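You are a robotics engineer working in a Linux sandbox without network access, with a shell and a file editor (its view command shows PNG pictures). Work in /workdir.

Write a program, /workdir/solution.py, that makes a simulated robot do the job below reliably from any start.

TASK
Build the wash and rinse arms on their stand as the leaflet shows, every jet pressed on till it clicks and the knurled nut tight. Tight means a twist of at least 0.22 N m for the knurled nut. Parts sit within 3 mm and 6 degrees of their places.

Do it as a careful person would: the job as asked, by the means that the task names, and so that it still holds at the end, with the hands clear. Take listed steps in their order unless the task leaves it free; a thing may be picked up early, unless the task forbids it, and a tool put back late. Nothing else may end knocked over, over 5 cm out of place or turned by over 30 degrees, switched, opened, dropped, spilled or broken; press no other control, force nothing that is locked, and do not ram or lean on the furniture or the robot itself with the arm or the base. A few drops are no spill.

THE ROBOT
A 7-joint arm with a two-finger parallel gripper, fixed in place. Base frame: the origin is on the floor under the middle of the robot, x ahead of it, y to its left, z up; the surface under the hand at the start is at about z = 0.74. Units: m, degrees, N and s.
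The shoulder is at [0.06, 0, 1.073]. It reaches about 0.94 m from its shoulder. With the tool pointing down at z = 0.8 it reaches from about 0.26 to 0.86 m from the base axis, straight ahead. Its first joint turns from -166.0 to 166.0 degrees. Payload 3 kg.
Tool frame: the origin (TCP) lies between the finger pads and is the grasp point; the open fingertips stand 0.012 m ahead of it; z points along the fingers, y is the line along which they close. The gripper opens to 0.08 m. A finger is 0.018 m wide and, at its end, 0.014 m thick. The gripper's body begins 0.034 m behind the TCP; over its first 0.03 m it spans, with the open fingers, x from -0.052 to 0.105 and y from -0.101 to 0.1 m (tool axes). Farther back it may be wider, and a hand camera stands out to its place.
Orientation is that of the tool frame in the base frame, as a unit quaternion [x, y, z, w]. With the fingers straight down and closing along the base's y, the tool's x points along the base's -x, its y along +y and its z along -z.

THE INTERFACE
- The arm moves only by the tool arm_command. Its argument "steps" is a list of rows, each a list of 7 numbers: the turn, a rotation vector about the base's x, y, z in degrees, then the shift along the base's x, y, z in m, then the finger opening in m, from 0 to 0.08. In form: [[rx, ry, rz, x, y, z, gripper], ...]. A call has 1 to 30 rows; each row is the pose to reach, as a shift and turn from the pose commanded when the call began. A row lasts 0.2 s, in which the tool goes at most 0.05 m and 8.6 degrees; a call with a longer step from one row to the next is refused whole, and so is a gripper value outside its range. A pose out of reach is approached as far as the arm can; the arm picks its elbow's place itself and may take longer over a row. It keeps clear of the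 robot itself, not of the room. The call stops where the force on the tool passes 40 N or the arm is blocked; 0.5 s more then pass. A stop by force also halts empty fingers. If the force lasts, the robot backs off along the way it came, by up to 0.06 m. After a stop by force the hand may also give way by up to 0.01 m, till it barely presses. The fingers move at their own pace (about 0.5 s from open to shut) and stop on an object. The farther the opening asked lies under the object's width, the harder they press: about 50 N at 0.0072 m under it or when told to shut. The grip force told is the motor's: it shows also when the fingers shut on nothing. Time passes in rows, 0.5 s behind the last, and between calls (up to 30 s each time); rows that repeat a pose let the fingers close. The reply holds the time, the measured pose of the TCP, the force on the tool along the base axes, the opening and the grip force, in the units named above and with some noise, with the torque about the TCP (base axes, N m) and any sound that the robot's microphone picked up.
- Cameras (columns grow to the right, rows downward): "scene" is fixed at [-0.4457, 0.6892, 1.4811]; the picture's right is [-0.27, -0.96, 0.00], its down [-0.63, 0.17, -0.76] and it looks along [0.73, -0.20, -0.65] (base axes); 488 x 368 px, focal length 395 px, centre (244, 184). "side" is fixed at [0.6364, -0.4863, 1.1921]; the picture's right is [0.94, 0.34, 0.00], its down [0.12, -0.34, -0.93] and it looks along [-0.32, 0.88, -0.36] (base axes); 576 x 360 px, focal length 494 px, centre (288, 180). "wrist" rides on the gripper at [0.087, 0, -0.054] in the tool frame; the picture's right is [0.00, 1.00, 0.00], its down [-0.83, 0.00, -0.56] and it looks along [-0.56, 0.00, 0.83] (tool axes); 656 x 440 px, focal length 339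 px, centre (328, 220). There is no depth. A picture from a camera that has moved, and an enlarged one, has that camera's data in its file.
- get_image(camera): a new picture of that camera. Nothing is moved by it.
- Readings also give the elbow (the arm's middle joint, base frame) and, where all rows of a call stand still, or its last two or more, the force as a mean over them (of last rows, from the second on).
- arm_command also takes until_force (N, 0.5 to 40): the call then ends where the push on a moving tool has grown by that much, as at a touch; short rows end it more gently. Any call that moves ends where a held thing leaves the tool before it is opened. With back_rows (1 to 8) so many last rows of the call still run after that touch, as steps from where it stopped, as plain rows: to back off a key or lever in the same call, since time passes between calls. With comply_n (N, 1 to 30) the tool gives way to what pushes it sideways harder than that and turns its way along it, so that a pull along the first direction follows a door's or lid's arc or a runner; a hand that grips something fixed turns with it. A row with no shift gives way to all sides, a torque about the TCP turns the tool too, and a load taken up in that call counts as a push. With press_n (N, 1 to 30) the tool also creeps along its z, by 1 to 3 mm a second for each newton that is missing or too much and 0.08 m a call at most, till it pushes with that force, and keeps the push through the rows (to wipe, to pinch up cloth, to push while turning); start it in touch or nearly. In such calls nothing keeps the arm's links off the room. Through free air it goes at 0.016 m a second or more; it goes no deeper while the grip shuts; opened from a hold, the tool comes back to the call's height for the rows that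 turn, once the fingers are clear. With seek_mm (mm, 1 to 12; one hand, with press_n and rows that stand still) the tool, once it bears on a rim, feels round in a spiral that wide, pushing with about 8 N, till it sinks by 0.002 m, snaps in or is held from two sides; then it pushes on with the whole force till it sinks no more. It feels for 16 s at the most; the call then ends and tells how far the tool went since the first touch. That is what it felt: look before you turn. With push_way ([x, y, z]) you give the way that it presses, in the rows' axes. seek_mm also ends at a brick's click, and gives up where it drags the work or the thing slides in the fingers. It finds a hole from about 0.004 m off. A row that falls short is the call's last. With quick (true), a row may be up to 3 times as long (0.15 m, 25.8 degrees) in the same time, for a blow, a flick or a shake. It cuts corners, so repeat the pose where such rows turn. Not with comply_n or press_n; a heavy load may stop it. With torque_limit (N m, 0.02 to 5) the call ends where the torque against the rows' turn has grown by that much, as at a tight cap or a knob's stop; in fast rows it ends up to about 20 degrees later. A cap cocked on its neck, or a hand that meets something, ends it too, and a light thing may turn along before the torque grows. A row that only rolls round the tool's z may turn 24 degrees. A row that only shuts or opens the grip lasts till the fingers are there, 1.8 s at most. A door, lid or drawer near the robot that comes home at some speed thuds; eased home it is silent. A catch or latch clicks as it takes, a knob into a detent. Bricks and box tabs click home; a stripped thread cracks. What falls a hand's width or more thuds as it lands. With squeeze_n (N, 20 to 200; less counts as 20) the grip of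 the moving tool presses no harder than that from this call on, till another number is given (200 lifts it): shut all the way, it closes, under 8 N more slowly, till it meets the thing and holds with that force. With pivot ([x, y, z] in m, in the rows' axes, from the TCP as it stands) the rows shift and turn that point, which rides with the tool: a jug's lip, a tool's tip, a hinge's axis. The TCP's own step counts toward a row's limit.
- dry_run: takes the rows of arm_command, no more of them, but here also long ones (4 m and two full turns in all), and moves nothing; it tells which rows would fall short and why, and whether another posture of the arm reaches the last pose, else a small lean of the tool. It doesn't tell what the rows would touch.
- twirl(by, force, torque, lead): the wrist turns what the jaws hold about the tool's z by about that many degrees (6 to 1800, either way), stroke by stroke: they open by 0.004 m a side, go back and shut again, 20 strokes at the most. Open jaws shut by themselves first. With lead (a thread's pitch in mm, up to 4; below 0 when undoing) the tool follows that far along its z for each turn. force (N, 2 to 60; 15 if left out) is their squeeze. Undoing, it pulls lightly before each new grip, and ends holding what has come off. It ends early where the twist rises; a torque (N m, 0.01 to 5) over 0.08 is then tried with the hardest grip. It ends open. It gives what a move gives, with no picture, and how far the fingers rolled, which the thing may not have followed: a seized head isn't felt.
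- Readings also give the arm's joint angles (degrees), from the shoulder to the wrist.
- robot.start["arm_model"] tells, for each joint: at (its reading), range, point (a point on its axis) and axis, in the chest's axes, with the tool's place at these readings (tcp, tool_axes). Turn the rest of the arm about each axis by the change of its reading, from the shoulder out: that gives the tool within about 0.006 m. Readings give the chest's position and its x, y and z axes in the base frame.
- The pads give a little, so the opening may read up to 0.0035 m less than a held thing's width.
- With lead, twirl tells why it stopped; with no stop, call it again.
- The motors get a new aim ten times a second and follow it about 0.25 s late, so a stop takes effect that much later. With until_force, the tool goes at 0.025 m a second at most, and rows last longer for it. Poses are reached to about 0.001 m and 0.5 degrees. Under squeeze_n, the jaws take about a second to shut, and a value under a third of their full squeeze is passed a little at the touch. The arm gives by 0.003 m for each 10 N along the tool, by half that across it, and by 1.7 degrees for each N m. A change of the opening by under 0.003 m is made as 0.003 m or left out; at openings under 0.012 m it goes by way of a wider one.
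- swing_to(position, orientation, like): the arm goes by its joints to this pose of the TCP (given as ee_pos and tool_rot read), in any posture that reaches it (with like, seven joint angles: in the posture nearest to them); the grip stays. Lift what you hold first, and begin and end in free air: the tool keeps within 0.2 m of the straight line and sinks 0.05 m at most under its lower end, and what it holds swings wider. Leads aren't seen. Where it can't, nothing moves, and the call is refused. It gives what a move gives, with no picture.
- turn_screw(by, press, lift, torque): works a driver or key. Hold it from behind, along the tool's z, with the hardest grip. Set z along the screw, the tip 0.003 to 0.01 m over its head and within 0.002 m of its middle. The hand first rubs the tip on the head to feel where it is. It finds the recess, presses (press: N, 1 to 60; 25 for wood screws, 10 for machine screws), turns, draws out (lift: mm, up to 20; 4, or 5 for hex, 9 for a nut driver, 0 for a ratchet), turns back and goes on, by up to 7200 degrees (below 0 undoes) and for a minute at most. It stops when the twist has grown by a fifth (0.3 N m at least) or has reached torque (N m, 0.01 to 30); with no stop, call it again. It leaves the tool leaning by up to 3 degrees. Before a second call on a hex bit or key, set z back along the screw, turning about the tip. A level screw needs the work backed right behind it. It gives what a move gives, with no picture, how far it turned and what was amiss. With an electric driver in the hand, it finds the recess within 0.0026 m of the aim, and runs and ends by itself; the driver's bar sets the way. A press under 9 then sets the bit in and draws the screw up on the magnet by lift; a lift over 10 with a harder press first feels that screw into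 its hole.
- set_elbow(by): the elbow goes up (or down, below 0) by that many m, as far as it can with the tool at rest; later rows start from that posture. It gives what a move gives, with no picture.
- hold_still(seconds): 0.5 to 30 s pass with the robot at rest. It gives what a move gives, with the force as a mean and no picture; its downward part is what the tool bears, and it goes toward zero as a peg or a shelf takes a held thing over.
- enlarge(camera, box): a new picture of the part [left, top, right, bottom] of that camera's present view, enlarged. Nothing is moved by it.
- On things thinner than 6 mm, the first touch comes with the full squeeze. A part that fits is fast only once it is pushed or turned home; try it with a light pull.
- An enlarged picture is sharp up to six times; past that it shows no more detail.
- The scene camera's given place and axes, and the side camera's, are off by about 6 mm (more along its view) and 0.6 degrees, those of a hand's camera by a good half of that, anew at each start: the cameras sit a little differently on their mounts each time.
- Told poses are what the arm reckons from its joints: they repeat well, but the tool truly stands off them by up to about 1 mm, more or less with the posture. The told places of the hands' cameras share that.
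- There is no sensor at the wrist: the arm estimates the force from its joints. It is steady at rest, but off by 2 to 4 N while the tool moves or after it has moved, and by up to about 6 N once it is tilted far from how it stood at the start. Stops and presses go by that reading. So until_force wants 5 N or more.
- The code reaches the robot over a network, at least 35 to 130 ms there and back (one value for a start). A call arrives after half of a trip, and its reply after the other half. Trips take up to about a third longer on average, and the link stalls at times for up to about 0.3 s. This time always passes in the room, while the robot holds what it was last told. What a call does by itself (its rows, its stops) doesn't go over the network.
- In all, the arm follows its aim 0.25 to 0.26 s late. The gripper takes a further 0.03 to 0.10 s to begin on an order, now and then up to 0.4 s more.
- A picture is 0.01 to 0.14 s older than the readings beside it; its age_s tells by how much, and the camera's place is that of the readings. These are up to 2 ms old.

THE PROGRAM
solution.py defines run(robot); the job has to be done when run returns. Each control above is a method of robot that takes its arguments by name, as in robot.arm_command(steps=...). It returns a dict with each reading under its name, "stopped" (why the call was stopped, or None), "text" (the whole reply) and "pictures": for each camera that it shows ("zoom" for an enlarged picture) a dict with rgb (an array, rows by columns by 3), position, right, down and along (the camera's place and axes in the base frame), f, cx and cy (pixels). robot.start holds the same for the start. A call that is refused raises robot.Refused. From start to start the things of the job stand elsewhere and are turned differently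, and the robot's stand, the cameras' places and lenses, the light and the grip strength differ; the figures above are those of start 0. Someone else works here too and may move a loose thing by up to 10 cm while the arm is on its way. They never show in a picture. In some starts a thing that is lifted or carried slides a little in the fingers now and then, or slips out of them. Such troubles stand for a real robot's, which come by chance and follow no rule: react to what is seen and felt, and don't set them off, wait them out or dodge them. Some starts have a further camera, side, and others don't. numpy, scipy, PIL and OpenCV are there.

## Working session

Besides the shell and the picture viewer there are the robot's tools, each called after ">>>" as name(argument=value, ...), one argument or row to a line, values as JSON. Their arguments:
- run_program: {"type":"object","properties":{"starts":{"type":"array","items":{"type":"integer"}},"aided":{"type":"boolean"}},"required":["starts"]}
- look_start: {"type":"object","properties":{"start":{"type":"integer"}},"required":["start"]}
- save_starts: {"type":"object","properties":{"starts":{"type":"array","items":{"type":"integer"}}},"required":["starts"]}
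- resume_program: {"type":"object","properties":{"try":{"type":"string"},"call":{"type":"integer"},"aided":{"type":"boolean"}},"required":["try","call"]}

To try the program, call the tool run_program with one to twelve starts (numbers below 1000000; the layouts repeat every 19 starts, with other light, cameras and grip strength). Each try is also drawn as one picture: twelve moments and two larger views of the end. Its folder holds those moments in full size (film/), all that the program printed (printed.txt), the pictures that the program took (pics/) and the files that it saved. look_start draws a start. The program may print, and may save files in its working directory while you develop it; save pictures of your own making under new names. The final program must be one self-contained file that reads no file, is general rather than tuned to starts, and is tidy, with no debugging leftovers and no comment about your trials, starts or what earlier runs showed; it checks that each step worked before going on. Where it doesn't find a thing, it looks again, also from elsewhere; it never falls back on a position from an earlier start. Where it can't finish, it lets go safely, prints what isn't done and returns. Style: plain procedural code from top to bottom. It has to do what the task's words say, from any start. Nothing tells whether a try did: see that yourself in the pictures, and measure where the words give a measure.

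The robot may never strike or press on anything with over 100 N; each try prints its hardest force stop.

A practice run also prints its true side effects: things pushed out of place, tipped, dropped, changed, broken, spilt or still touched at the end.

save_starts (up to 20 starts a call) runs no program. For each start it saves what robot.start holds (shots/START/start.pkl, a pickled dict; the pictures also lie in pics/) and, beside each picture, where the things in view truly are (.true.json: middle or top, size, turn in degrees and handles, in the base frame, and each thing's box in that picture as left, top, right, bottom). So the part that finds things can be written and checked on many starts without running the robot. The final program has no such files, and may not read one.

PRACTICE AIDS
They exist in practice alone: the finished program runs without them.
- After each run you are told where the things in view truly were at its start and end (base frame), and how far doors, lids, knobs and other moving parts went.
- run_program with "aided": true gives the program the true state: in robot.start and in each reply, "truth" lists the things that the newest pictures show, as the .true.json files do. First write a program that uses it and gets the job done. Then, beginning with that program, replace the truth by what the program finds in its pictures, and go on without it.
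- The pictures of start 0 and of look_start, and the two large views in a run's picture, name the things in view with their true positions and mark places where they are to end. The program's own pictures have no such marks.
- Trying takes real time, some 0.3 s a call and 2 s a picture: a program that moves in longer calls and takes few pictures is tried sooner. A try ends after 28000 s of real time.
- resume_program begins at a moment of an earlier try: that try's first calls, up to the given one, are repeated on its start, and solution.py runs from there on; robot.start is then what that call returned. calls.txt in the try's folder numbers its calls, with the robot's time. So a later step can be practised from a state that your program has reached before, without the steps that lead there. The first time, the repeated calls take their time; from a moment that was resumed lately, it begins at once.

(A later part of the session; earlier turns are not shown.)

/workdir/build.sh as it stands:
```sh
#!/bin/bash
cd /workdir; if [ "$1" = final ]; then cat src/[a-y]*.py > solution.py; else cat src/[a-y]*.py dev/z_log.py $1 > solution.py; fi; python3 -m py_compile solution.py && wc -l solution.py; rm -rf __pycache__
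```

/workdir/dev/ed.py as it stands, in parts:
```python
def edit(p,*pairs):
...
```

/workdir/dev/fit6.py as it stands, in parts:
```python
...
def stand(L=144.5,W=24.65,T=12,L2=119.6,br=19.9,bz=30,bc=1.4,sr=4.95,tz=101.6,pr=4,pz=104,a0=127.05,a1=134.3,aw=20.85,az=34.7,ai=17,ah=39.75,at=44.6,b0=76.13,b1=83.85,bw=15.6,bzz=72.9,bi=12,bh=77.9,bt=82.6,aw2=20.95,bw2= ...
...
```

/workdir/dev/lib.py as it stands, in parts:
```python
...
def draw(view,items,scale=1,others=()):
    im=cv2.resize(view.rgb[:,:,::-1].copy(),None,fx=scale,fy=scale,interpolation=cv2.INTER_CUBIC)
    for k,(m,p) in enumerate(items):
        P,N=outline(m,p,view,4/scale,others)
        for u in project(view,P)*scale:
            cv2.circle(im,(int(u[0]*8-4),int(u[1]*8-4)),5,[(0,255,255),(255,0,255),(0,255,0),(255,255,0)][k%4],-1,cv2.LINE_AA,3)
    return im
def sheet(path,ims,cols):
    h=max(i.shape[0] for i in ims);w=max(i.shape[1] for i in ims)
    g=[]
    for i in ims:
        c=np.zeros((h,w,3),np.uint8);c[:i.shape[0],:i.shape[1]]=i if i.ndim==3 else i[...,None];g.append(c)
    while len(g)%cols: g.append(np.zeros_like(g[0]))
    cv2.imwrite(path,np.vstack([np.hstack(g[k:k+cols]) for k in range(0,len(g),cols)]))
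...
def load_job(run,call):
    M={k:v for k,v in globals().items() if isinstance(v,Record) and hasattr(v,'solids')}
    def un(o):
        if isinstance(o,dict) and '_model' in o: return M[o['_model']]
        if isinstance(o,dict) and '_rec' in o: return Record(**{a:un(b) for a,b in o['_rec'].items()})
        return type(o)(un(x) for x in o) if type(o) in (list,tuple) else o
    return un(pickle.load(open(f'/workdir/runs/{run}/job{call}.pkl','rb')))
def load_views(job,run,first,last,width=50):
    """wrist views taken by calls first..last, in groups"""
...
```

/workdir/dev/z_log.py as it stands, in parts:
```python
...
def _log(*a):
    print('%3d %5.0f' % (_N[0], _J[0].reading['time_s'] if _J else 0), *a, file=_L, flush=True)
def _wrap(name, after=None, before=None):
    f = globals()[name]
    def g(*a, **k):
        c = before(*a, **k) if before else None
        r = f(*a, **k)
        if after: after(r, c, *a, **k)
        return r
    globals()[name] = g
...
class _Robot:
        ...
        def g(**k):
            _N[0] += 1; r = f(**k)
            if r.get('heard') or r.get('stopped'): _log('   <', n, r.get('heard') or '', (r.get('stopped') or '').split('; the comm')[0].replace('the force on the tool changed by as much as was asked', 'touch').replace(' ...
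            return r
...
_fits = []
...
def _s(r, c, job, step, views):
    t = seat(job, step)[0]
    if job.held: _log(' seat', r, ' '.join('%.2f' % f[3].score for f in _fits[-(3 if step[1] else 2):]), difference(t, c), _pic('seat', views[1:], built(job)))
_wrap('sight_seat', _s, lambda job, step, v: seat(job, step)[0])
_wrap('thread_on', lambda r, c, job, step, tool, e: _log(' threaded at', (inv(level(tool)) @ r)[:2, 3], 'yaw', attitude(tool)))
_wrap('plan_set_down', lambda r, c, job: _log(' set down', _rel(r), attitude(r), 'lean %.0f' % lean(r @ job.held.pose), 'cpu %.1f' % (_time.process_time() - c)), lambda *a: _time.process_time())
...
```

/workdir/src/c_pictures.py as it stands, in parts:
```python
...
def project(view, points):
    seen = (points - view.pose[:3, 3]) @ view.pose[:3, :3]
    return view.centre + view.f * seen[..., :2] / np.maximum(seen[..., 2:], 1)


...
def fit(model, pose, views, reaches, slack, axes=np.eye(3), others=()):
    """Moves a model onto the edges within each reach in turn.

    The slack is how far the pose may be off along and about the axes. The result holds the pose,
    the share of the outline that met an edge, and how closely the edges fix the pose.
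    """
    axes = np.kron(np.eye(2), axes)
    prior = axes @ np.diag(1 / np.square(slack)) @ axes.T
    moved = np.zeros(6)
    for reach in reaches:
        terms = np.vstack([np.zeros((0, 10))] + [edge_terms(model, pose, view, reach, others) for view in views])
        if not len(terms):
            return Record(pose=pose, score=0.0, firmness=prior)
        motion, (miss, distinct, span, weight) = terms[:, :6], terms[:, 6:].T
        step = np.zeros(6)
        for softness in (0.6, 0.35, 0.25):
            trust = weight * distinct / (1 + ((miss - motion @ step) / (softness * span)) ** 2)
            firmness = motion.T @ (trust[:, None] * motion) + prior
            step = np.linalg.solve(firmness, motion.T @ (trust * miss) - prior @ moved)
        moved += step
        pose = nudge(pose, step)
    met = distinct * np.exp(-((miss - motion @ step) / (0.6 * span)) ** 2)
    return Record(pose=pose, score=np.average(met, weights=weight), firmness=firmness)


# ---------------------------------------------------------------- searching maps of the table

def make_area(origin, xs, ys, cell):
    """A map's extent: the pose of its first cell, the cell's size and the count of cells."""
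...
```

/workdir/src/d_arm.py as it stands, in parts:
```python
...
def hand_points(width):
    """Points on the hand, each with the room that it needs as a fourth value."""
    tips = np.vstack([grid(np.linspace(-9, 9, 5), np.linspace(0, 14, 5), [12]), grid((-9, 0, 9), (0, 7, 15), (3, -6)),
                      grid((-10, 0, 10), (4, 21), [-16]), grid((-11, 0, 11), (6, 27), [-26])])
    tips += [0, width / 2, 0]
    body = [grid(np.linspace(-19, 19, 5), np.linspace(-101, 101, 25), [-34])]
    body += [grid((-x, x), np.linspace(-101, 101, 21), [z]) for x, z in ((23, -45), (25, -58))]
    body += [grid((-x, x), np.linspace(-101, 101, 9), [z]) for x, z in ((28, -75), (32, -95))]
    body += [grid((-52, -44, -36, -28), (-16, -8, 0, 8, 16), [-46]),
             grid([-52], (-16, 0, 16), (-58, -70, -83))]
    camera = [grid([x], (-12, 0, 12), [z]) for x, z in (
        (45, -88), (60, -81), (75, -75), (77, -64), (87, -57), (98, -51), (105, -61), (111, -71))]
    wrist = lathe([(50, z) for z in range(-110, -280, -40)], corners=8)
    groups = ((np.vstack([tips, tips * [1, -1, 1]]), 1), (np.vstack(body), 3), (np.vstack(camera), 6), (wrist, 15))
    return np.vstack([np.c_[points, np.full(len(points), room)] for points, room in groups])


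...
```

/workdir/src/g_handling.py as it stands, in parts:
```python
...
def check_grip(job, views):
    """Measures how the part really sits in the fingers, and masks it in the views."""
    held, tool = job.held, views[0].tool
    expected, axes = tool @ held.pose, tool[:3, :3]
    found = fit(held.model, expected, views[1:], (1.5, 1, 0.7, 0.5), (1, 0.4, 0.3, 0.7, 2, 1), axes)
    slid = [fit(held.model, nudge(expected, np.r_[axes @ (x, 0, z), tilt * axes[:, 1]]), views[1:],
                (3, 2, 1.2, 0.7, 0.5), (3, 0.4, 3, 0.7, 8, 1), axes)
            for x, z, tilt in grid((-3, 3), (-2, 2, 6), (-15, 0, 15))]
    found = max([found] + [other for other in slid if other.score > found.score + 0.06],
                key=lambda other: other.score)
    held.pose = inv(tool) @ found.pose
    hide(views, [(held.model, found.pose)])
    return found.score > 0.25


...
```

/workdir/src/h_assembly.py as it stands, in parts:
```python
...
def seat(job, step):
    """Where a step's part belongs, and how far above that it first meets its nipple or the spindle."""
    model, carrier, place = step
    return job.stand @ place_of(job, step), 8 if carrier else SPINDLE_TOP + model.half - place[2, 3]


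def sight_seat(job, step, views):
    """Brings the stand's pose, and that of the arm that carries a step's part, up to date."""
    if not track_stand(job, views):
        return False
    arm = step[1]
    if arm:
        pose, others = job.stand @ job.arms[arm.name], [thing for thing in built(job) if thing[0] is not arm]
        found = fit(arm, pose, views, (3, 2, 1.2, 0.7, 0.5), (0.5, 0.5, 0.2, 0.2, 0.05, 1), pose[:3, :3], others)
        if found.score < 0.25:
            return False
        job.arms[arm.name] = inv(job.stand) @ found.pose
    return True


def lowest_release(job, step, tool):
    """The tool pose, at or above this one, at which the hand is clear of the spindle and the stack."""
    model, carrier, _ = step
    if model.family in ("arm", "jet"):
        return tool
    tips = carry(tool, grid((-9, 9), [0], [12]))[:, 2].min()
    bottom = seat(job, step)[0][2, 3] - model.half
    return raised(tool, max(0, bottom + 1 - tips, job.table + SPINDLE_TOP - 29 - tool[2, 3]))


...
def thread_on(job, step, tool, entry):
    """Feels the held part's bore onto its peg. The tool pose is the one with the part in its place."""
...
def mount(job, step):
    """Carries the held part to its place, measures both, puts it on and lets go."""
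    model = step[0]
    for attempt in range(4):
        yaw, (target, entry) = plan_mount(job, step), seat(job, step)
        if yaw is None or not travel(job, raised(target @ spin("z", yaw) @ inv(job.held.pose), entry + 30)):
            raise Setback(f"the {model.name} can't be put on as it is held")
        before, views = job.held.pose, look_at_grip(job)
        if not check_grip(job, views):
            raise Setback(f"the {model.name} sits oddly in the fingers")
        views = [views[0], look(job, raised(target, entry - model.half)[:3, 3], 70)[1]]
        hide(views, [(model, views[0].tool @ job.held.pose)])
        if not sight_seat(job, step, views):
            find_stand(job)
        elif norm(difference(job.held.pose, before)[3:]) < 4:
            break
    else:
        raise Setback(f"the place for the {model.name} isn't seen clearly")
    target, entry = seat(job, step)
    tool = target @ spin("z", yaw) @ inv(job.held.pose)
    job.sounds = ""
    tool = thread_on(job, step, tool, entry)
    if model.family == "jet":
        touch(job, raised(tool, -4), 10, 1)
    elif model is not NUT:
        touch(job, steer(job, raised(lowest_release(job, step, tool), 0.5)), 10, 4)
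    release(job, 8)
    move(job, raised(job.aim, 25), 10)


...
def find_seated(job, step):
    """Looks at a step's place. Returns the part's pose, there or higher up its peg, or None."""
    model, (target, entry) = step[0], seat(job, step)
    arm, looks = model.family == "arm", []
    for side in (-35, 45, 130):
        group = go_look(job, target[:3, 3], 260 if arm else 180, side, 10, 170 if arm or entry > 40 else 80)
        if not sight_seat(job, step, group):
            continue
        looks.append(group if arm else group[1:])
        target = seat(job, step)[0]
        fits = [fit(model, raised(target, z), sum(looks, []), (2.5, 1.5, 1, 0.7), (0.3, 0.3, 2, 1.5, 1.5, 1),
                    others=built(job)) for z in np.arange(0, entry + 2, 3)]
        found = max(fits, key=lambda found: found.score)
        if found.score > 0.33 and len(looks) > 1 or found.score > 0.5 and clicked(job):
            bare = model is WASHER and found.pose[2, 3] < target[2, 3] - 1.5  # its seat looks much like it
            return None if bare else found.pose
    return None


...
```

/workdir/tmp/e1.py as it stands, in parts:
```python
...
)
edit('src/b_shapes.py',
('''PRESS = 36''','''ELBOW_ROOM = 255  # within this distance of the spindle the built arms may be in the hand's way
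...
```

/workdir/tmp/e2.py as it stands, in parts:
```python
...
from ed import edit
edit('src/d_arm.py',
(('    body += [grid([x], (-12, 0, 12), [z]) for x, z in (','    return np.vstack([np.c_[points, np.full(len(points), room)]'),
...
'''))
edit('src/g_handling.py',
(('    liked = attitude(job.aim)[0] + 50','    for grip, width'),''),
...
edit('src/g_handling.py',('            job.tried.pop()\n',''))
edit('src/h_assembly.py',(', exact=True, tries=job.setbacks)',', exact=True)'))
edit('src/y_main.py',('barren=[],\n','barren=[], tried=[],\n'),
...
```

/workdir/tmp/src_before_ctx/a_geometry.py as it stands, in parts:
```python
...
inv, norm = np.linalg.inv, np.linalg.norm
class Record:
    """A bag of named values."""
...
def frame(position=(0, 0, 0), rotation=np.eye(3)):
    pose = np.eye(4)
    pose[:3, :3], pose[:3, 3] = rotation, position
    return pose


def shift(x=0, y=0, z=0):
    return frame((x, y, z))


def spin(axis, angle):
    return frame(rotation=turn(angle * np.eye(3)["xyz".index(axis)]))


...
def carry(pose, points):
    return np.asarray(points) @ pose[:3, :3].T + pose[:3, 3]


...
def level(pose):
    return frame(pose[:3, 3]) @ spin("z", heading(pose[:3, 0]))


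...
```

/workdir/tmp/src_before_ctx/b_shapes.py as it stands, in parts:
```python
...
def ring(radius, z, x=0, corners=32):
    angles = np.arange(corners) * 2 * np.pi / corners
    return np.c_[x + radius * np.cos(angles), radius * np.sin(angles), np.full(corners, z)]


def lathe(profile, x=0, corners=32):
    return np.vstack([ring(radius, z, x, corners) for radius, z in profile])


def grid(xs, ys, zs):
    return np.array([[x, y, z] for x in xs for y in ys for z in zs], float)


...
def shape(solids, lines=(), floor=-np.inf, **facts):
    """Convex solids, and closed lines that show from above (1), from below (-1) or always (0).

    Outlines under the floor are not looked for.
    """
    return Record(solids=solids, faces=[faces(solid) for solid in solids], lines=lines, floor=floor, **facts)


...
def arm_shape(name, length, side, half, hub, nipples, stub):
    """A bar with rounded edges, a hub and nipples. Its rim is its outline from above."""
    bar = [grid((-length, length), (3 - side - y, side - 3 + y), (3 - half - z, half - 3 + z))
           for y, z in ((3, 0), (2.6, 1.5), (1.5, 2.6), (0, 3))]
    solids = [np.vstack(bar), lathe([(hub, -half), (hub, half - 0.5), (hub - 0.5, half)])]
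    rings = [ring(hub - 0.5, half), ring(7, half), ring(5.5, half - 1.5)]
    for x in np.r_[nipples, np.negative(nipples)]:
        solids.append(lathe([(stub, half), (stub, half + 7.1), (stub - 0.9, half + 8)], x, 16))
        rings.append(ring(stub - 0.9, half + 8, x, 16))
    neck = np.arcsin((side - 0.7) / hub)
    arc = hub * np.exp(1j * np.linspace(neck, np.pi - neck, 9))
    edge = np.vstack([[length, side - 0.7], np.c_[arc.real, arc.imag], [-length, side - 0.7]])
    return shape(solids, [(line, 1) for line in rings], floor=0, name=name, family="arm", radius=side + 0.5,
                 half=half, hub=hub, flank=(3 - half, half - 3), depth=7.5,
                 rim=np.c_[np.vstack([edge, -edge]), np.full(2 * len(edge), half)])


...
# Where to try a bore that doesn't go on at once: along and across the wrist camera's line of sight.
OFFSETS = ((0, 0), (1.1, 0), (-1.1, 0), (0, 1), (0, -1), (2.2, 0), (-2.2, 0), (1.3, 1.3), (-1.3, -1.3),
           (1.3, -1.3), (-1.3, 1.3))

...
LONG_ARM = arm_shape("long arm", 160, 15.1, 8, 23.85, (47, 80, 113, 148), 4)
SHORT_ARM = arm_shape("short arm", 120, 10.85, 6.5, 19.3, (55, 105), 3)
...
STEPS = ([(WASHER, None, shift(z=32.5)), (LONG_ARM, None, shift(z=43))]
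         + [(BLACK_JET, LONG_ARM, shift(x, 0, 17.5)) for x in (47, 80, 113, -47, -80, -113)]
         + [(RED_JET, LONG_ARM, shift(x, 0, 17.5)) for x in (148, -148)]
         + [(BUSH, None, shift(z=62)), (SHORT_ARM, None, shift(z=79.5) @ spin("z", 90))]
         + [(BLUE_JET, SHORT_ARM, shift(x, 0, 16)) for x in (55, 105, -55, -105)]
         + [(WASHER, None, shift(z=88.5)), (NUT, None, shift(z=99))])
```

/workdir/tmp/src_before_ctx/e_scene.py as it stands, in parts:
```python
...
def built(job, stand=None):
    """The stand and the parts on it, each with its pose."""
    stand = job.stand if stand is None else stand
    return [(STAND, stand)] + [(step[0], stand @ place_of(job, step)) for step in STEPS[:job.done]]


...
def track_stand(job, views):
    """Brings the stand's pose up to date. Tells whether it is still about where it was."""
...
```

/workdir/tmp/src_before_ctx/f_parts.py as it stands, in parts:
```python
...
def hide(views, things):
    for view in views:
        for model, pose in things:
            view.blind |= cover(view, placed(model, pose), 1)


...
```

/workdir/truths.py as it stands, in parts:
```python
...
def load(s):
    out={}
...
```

```bash
cd /workdir/dev; cat > q4.py <<'P'
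from lib import *
ims=[]; cases=[]
for run in sorted(glob.glob('/workdir/runs/02[79]_*')):
    run=run.split('/')[-1]
    L=open(f'/workdir/runs/{run}/log.txt').read().split('\n'); job=None
    for i,l in enumerate(L):
        t=l.split()
        if ' STEP ' in l: call,k=int(t[0]),int(t[3])
        if ' seat True' in l and STEPS[k-1][1] is not None:
            job=load_job(run,call); step=STEPS[k-1]; c=int(t[0])
            G=load_views(job,run,c-1,c,15 if k>12 else 17)
            if not G or len(G[-1])<2: continue
            V=G[-1]; hide(V,[(step[0],V[0].tool@shift(z=4.4)@spin('x',180))])
            if not track_stand(job,V): continue
            thr=next((m.split('threaded at')[1].split('yaw')[0] for m in L[i:i+16] if 'threaded' in m),'none')
            cases.append((run,k,job,V,thr))
for _,_,j,V,_ in cases:
    for v in V: v.levels={}
import copyreg
def plain(o):
    M={k:v for k,v in globals().items() if isinstance(v,Record) and hasattr(v,'solids')}
    if isinstance(o,Record):
        k=next((k for k,v in M.items() if v is o),None)
        return {'_model':k} if k else {'_rec':{a:plain(b) for a,b in vars(o).items()}}
    return type(o)(plain(x) for x in o) if type(o) in (list,tuple) else o
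pickle.dump(plain(cases),open('/workdir/tmp/seatcases.pkl','wb')); print(len(cases))
P
time python3 q4.py; cat > q5.py <<'P'
from lib import *
M={k:v for k,v in globals().items() if isinstance(v,Record) and hasattr(v,'solids')}
def un(o):
    if isinstance(o,dict) and '_model' in o: return M[o['_model']]
    if isinstance(o,dict) and '_rec' in o: return Record(**{a:un(b) for a,b in o['_rec'].items()})
    return type(o)(un(x) for x in o) if type(o) in (list,tuple) else o
cases=un(pickle.load(open('/workdir/tmp/seatcases.pkl','rb')))
if __name__=='__main__':
  for run,k,job,V,thr in cases:
    step=STEPS[k-1]; arm=step[1]
    pose,others=job.stand@job.arms[arm.name],[t for t in built(job) if t[0] is not arm]
    fits=[fit(arm,pose@spin('z',y),V,(3,2,1.2,.7,.5),(.5,.5,.2,.2,.05,1),pose[:3,:3],others) for y in (0,-1,1)]
    f=max(fits,key=lambda f:f.score)
    d=(inv(level(V[0].tool))@f.pose@step[2]-inv(level(V[0].tool))@fits[0].pose@step[2])[:2,3]
    if norm(d)>.3 or '1.' in thr or 'none' in thr: print(run,k,'%.2f %.2f'%(fits[0].score,f.score),d,thr)
P
time python3 q5.py
```

```text
227
027_start1 8 0.36 0.48 [0.07 1.5 ]  [0. 0.] 
027_start12 6 0.34 0.42 [-0.05  0.74]  [ 0. -0.] 
027_start12 10 0.51 0.51 [0. 0.]  [1.1 0. ] 
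027_start12 13 0.30 0.45 [-0.13  0.52]  [0. 0.] 
027_start12 15 0.53 0.53 [ 0.01 -0.  ]  [1.1 0. ] 
027_start14 9 0.61 0.61 [-0.  0.]  [1.1 0. ] 
027_start17 3 0.44 0.46 [ 0.07 -0.61]  [-0.  0.] 
027_start18 6 0.41 0.48 [-0.13 -1.39]  [0. 0.] 
027_start18 7 0.45 0.47 [0.08 1.32]  [-0. -0.] 
027_start2 6 0.33 0.44 [ 0.05 -0.98]  [ 0. -0.] 
027_start2 7 0.41 0.42 [0.11 1.07]  [-0.  0.] 
027_start2 9 0.55 0.55 [0. 0.]  [1.1 0. ] 
027_start2 14 0.34 0.44 [ 0.01 -0.64]  [0. 0.] 
027_start29 6 0.39 0.42 [-0.09 -1.48]  [0. 0.] 
027_start3 5 0.53 0.53 [0. 0.]  [1.1 0. ] 
027_start3 6 0.32 0.43 [ 0.09 -1.  ]  [-0.  0.] 
027_start3 7 0.38 0.42 [0.05 0.97]  [ 0. -0.] 
027_start5 7 0.51 0.53 [-0.13 -1.09]  [-0.  0.] 
027_start5 10 0.51 0.56 [-0.68 -0.16]  [0. 0.] 
027_start6 6 0.38 0.50 [-0.05 -0.67]  [0. 0.] 
027_start6 7 0.40 0.56 [-0.09 -1.25]  [0. 0.] 
027_start6 10 0.40 0.43 [ 0.84 -0.09]  [ 0. -0.] 
027_start6 13 0.23 0.43 [0.05 0.5 ]  [0. 0.] 
027_start7 6 0.42 0.46 [ 0.07 -0.98]  [-0.  0.] 
027_start8 6 0.34 0.49 [-0.11 -0.64]  [0. 0.] 
027_start8 7 0.51 0.51 [0.08 1.09]  [0. 0.] 
027_start8 13 0.32 0.39 [0.1  0.58]  [0. 0.] 
029_start10 7 0.47 0.50 [-0.19 -0.94]  [0. 0.] 
029_start10 8 0.50 0.53 [-0.43 -0.88]  [-0.  0.] 
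029_start10 13 0.34 0.41 [ 0.15 -0.57]  [0. 0.] 
029_start13 7 0.44 0.48 [-0.1  -1.12]  [-0.  0.] 
029_start13 8 0.48 0.51 [-0.42 -1.05]  [-0.  0.] 
029_start13 10 0.48 0.57 [-0.42 -1.12]  [0. 0.] 
029_start13 13 0.58 0.60 [ 0.34 -0.73]  [ 1.1 -0. ] 
029_start13 16 0.29 0.65 [-0.2  -1.98]  [1.1 0. ] 
029_start15 7 0.48 0.50 [-0.23 -0.92]  [0. 0.] 
029_start15 8 0.46 0.47 [-0.14  0.11]  [1.1 0. ] 
029_start15 16 0.39 0.56 [ 0.02 -1.76]  [ 0. -0.] 
029_start19 7 0.47 0.50 [-0.5  -0.87]  [-0.  0.] 
029_start19 8 0.50 0.50 [-0.39 -0.66]  [0. 0.] 
029_start19 15 0.52 0.53 [-0.01  0.  ]  [1.1 0. ] 
029_start19 16 0.33 0.53 [-0.13 -1.8 ] none
029_start19 16 0.36 0.53 [-0.22 -1.79]  [ 0. -1.] 
029_start21 7 0.56 0.59 [-0.21 -0.62]  [0. 0.] 
029_start21 9 0.56 0.56 [0. 0.]  [ 0. -1.] 
029_start21 10 0.55 0.60 [-0.29 -0.59]  [0. 0.] 
029_start21 16 0.34 0.55 [-0.51 -1.8 ]  [ 0. -1.] 
029_start23 4 0.48 0.48 [-0.16 -0.63]  [0. 0.] 
029_start23 5 0.44 0.47 [0.16 0.95]  [-0.  0.] 
029_start23 6 0.39 0.40 [-0.01  0.8 ]  [0. 0.] 
029_start23 8 0.40 0.54 [0.08 1.41]  [0. 0.] 
029_start24 7 0.50 0.56 [-0.15 -0.73]  [0. 0.] 
029_start24 8 0.52 0.53 [-0.38 -0.8 ]  [0. 0.] 
029_start24 13 0.33 0.42 [-0.11  0.69]  [ 0. -0.] 
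029_start25 7 0.50 0.54 [-0.25 -0.71]  [0. 0.] 
real	0m55.316s
user	0m59.147s
sys	0m3.375s

real	0m41.351s
user	0m39.506s
sys	0m1.752s
```

```bash
cd /workdir/dev; cat > q6.py <<'P'
from q5 import *
ims=[]
for run,k,job,V,thr in cases:
    step=STEPS[k-1]; arm=step[1]
    if not (run.startswith('029') and k in (7,8,16) or run.startswith('027') and k in (6,7) ): continue
    pose,others=job.stand@job.arms[arm.name],[t for t in built(job) if t[0] is not arm]
    fits=[fit(arm,pose@spin('z',y),V,(3,2,1.2,.7,.5),(.5,.5,.2,.2,.05,1),pose[:3,:3],others) for y in (0,-1,1)]
    f=max(fits,key=lambda f:f.score)
    d=(f.pose@step[2]-fits[0].pose@step[2])[:2,3]
    if norm(d)<.85: continue
    im=draw(V[1],[(arm,fits[0].pose),(arm,f.pose)],1.5)
    u=(project(V[1],carry(f.pose@step[2],(0,0,-5)))*1.5).astype(int)
    c=im[max(u[1]-110,0):u[1]+110,max(u[0]-160,0):u[0]+160].copy()
    cv2.putText(c,f'{run[2:]} {k} {fits[0].score:.2f} {f.score:.2f}',(2,14),0,.45,(0,255,0),1); ims.append(c)
sheet('/workdir/tmp/w.jpg',ims[:24],6)
P
python3 q6.py
```

```text
(no output)
```

View /workdir/tmp/w.jpg

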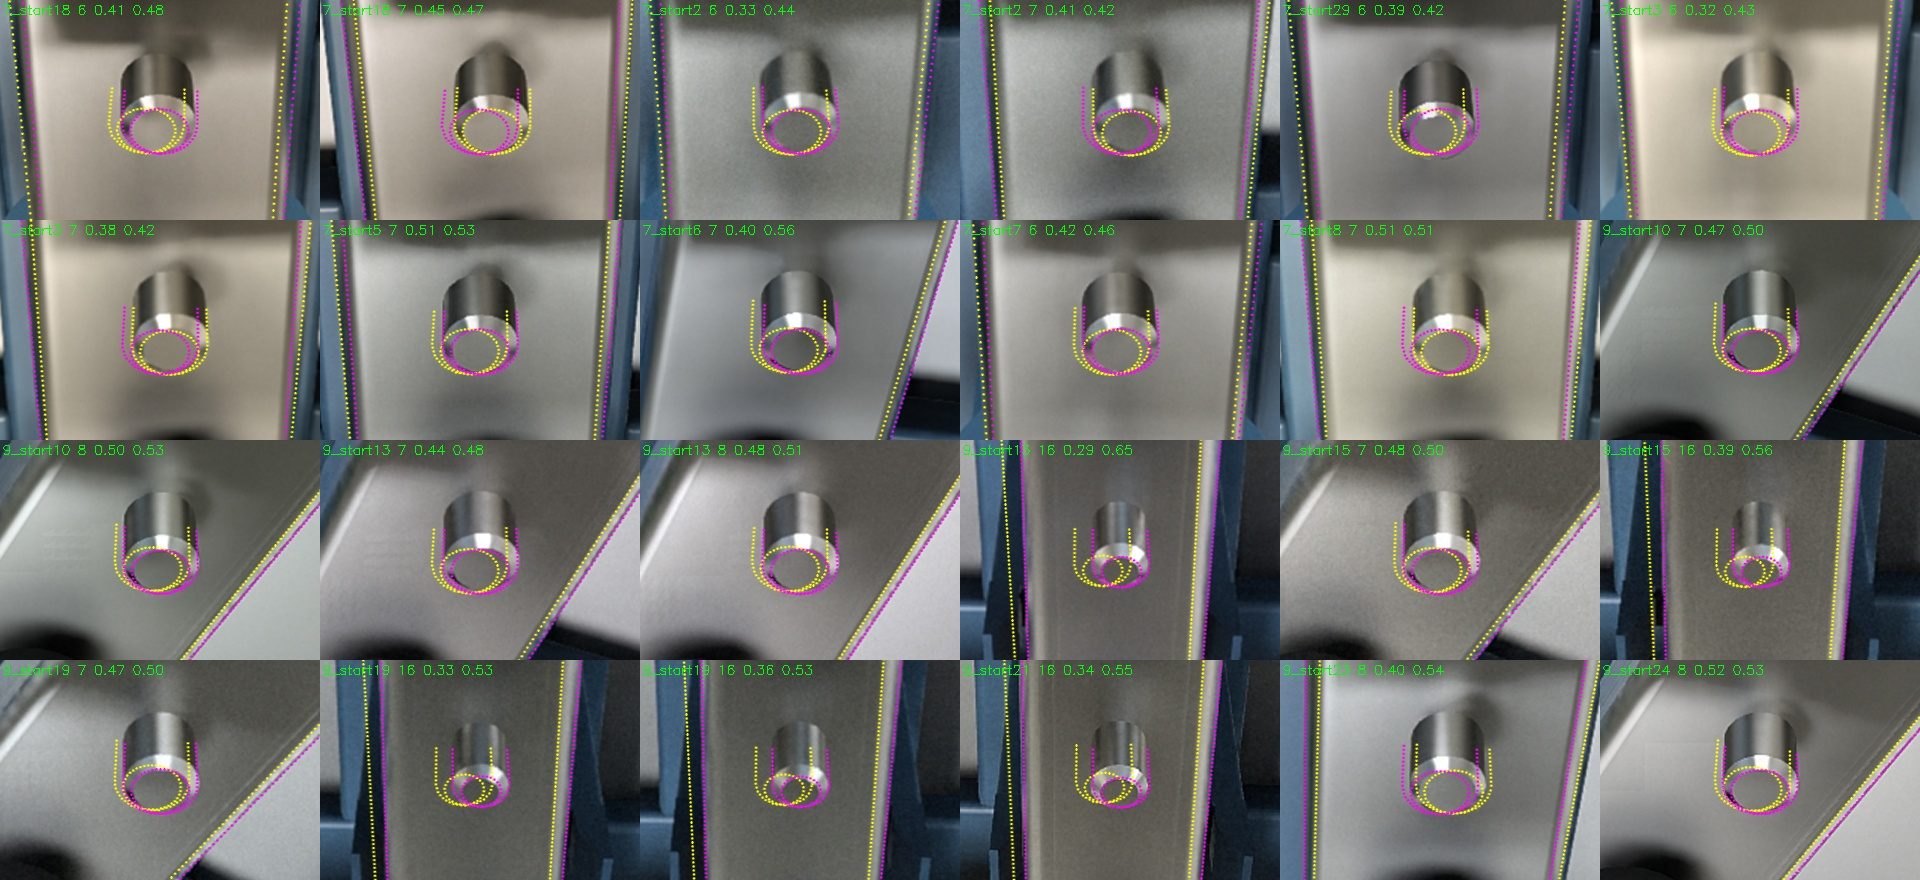

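```bash
cd /workdir/dev; cat > q7.py <<'P'
from q5 import *
def nip(stub): return shape([lathe([(stub,-9.5),(stub,-2.4),(stub-.9,-1.5)])],[(ring(stub-.9,-1.5),1),(ring(stub,-2.4),1)],floor=-9)
N={LONG_ARM.name:nip(4),SHORT_ARM.name:nip(3)}
ims=[];R=[]
for run,k,job,V,thr in cases:
    step=STEPS[k-1]; arm=step[1]
    pose,others=job.stand@job.arms[arm.name],[t for t in built(job) if t[0] is not arm]
    f0=fit(arm,pose,V,(3,2,1.2,.7,.5),(.5,.5,.2,.2,.05,1),pose[:3,:3],others)
    target=f0.pose@step[2]; m=N[arm.name]
    fits=[fit(m,target@shift(y=y),V[1:],(1.2,.8,.5,.4),(1,1,.01,.01,.01,.01)) for y in np.arange(-2.4,2.5,.8)]
    f=max(fits,key=lambda f:f.score)
    rival=max([g.score for g in fits if norm((g.pose-f.pose)[:3,3])>.5],default=0)
    d=(inv(level(V[0].tool))@f.pose-inv(level(V[0].tool))@target)[:2,3]
    im=draw(V[1],[(m,target),(m,f.pose)],1.5)
    u=(project(V[1],carry(f.pose,(0,0,-5)))*1.5).astype(int)
    c=im[max(u[1]-90,0):u[1]+90,max(u[0]-110,0):u[0]+110].copy()
    cv2.putText(c,f'{run[2:]} {k} {f.score:.2f} {rival:.2f}',(2,14),0,.42,(0,255,0),1); R.append((f.score,rival,d,c,k,thr))
S=np.array([r[0] for r in R]); print(np.percentile(S,[0,2,10,50,90]),np.percentile([r[0]-r[1] for r in R],[0,2,10,50]))
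for name,ks in (('long',range(3,11)),('short',range(13,17))):
    D=np.array([r[2] for r in R if r[4] in ks]); print(name,D.mean(0),D.std(0))
print([(r[4],r[2].round(1).tolist(),r[5]) for r in R if '1.' in r[5]])
a=sorted(R,key=lambda r:r[0])[:16]+sorted(R,key=lambda r:r[0]-r[1])[:8]+sorted(R,key=lambda r:-abs(r[2][0]))[:8]
sheet('/workdir/tmp/w.jpg',[r[3] for r in a],8)
P
python3 q7.py
```

```text
[0.32 0.46 0.56 0.66 0.73] [0.   0.24 0.3  0.41]
long [ 0.13 -0.32] [0.33 0.45]
short [0.08 0.02] [0.24 0.49]
[(10, [-0.0, 0.6], ' [1.1 0. ] '), (15, [-0.0, 0.0], ' [1.1 0. ] '), (9, [0.0, -0.3], ' [1.1 0. ] '), (9, [0.1, -0.4], ' [1.1 0. ] '), (5, [0.1, -0.1], ' [1.1 0. ] '), (13, [-0.1, 0.4], ' [ 1.1 -0. ] '), (16, [-0.1, -1.8], ' [1.1 0. ] '), (8, [-0.2, -0.8], ' [1.1 0. ] '), (15, [-0.1, 0.0], ' [1.1 0. ] '), (16, [-0.3, -1.7], ' [ 0. -1.] '), (9, [-0.1, -0.7], ' [ 0. -1.] '), (16, [-0.7, -1.6], ' [ 0. -1.] ')]
```

View /workdir/tmp/w.jpg

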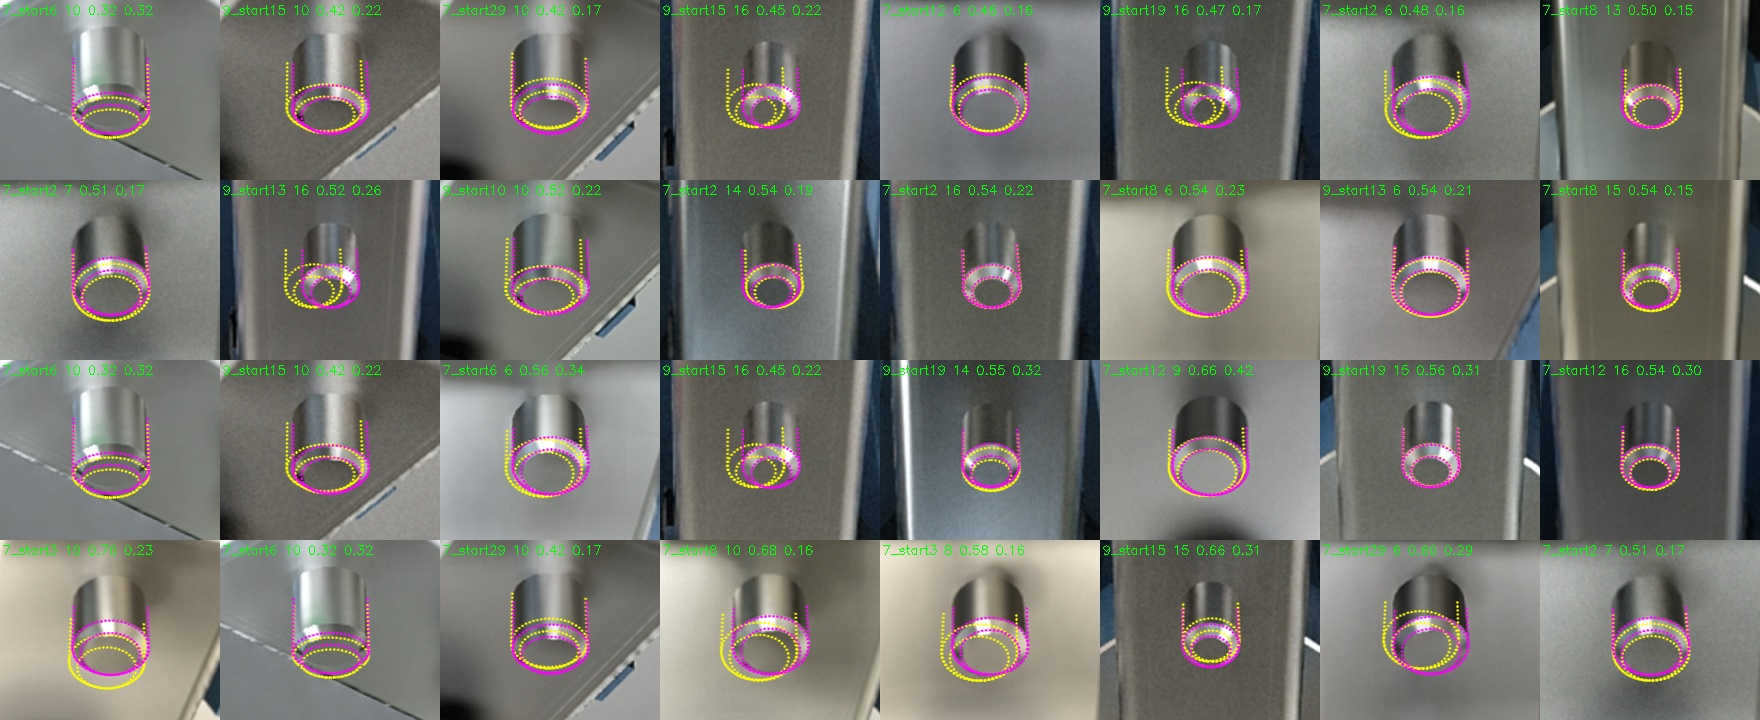

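```bash
cd /workdir; python3 - <<'P'
import sys; sys.path.insert(0,'dev')
from ed import edit
edit('src/b_shapes.py',
('''    """A bar with rounded edges, a hub and nipples. Its rim is its outline from above."""''',
'''    """A bar with rounded edges, a hub and nipples.

    Its rim is its outline from above. Its single nipple is given in the frame of the jet that goes on it.
    """'''),
('''    return shape(solids, [(line, 1) for line in rings], floor=0, name=name, family="arm", radius=side + 0.5,
                 half=half, hub=hub, flank=(3 - half, half - 3), depth=7.5,
''','''    tip = [(stub, -2.4), (stub - 0.9, -1.5)]
    nipple = shape([lathe([(stub, -9.5)] + tip)], [(ring(*corner), 1) for corner in tip], floor=-9)
    return shape(solids, [(line, 1) for line in rings], floor=0, name=name, family="arm", radius=side + 0.5,
                 half=half, hub=hub, flank=(3 - half, half - 3), depth=7.5, nipple=nipple,
'''),
('''OFFSETS = ((0, 0), (1.1, 0), (-1.1, 0), (0, 1), (0, -1), (2.2, 0), (-2.2, 0), (1.3, 1.3), (-1.3, -1.3),
           (1.3, -1.3), (-1.3, 1.3))''','''OFFSETS = ((0, 0), (1.1, 0), (-1.1, 0), (0, 1), (0, -1), (2.2, 0), (-2.2, 0), (1.3, 1.3), (-1.3, -1.3),
           (1.3, -1.3), (-1.3, 1.3), (0, 2.2), (0, -2.2))'''))
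edit('src/c_pictures.py',
('''    return Record(pose=pose, score=np.average(met, weights=weight), firmness=firmness)
''','''    return Record(pose=pose, score=np.average(met, weights=weight), firmness=firmness)


def best_of(fits):
    return max(fits, key=lambda found: found.score)
'''))
edit('src/d_arm.py',
('''    body += [grid((-52, -44, -36, -28), (-16, -8, 0, 8, 16), [-46]),''','''    body += [grid(range(-52, -27, 4), range(-16, 17, 4), [-46]),'''))
import re
for f in ('e_scene','f_parts','h_assembly'):
    p=f'src/{f}.py'; s=open(p).read(); s=s.replace('max(fits, key=lambda found: found.score)','best_of(fits)'); open(p,'w').write(s)
edit('src/g_handling.py',
('''    found = max([found] + [other for other in slid if other.score > found.score + 0.06],
                key=lambda other: other.score)
''','''    found = best_of([found] + [other for other in slid if other.score > found.score + 0.06])
'''))
edit('src/h_assembly.py',
('''        found = fit(arm, pose, views, (3, 2, 1.2, 0.7, 0.5), (0.5, 0.5, 0.2, 0.2, 0.05, 1), pose[:3, :3], others)
''','''        found = best_of(fit(arm, pose @ spin("z", yaw), views, (3, 2, 1.2, 0.7, 0.5),
                            (0.5, 0.5, 0.2, 0.2, 0.05, 1), pose[:3, :3], others) for yaw in (0, -1, 1))
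'''),
('''def lowest_release(job, step, tool):''','''def sight_nipple(arm, target, view):
    """A jet's place on an arm, as its nipple shows it from close by."""
    found = best_of(fit(arm.nipple, target @ frame(offset), [view], (1.2, 0.8, 0.5, 0.4), (1, 1) + (0.01,) * 4)
                    for offset in grid((-1.2, 0, 1.2), range(-2, 3), [0]))
    return found.pose if found.score > 0.4 else target


def lowest_release(job, step, tool):'''),
('''    model = step[0]
    for attempt in range(4):''','''    model, carrier, _ = step
    for _ in range(4):'''),
('''    target, entry = seat(job, step)
    tool = target @ spin("z", yaw) @ inv(job.held.pose)
    job.sounds = ""
    tool = thread_on(job, step, tool, entry)
''','''    target, entry = seat(job, step)
    if carrier:
        target = sight_nipple(carrier, target, views[1])
    job.sounds = ""
    tool = thread_on(job, step, target @ spin("z", yaw) @ inv(job.held.pose), entry)
'''))
edit('dev/z_log.py',
("_fits[-(3 if step[1] else 2):]","_fits[-(5 if step[1] else 2):]"),
("_wrap('thread_on'","_wrap('sight_nipple', lambda r, c, arm, t, v: _log(' nipple %.2f' % max(f[3].score for f in _fits[-15:]), (inv(t) @ r)[:2, 3]))\n_wrap('thread_on'"))
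P
./build.sh; for r in 027 029; do awk '/picked/{h=1} /release|left the fingers/{h=0} h&&/swing/{n++} /picked/{p++} END{print n, p}' runs/${r}_*/log.txt; done; awk 'FNR==1{print FILENAME} /STEP/{s=$0} /picked/{h=1} /release|left the fingers/{h=0} h&&/swing/{print s, "|", $0}' runs/029_*/log.txt | cut -c1-150 | grep -v "STEP 2 long"
```

```text
1761 solution.py
39 284
17 184
runs/029_start10/log.txt
505   682 STEP 10 red jet [-148.     0.    17.5] | 522   709   swing True [ 23.   2.  55. 116.  -1.  63. -39.] to [ 61.  10.   2. 104.  -0.  66.  81.]
runs/029_start13/log.txt
runs/029_start15/log.txt
runs/029_start19/log.txt
1067  1512 STEP 18 nut [ 0.  0. 99.] | 1084  1543   swing True [ 12.   1.  24. 116.  -0.  63.   6.] to [ 60.  10.   0. 104.   0.  66.  -2.]
runs/029_start21/log.txt
runs/029_start23/log.txt
runs/029_start24/log.txt
562   770 STEP 10 red jet [-148.     0.    17.5] | 579   795   swing True [ 20.   2.  52. 116.  -2.  63. -22.] to [ 65.  10.   3. 104.  -1.  66.  64.]
1008  1371 STEP 18 nut [ 0.  0. 99.] | 1026  1401   swing True [-34.   1.  42. 116.  -1.  63. -38.] to [ 50.  10.   3. 104.  -0.  66.  -1.]
runs/029_start25/log.txt
224   335 STEP 4 black jet [80.   0.  17.5] | 263   388   swing True [-15.   2.  55. 116.  -2.  63. -40.] to [ 38.  10.   1. 104.   0.  66. -42.]
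```

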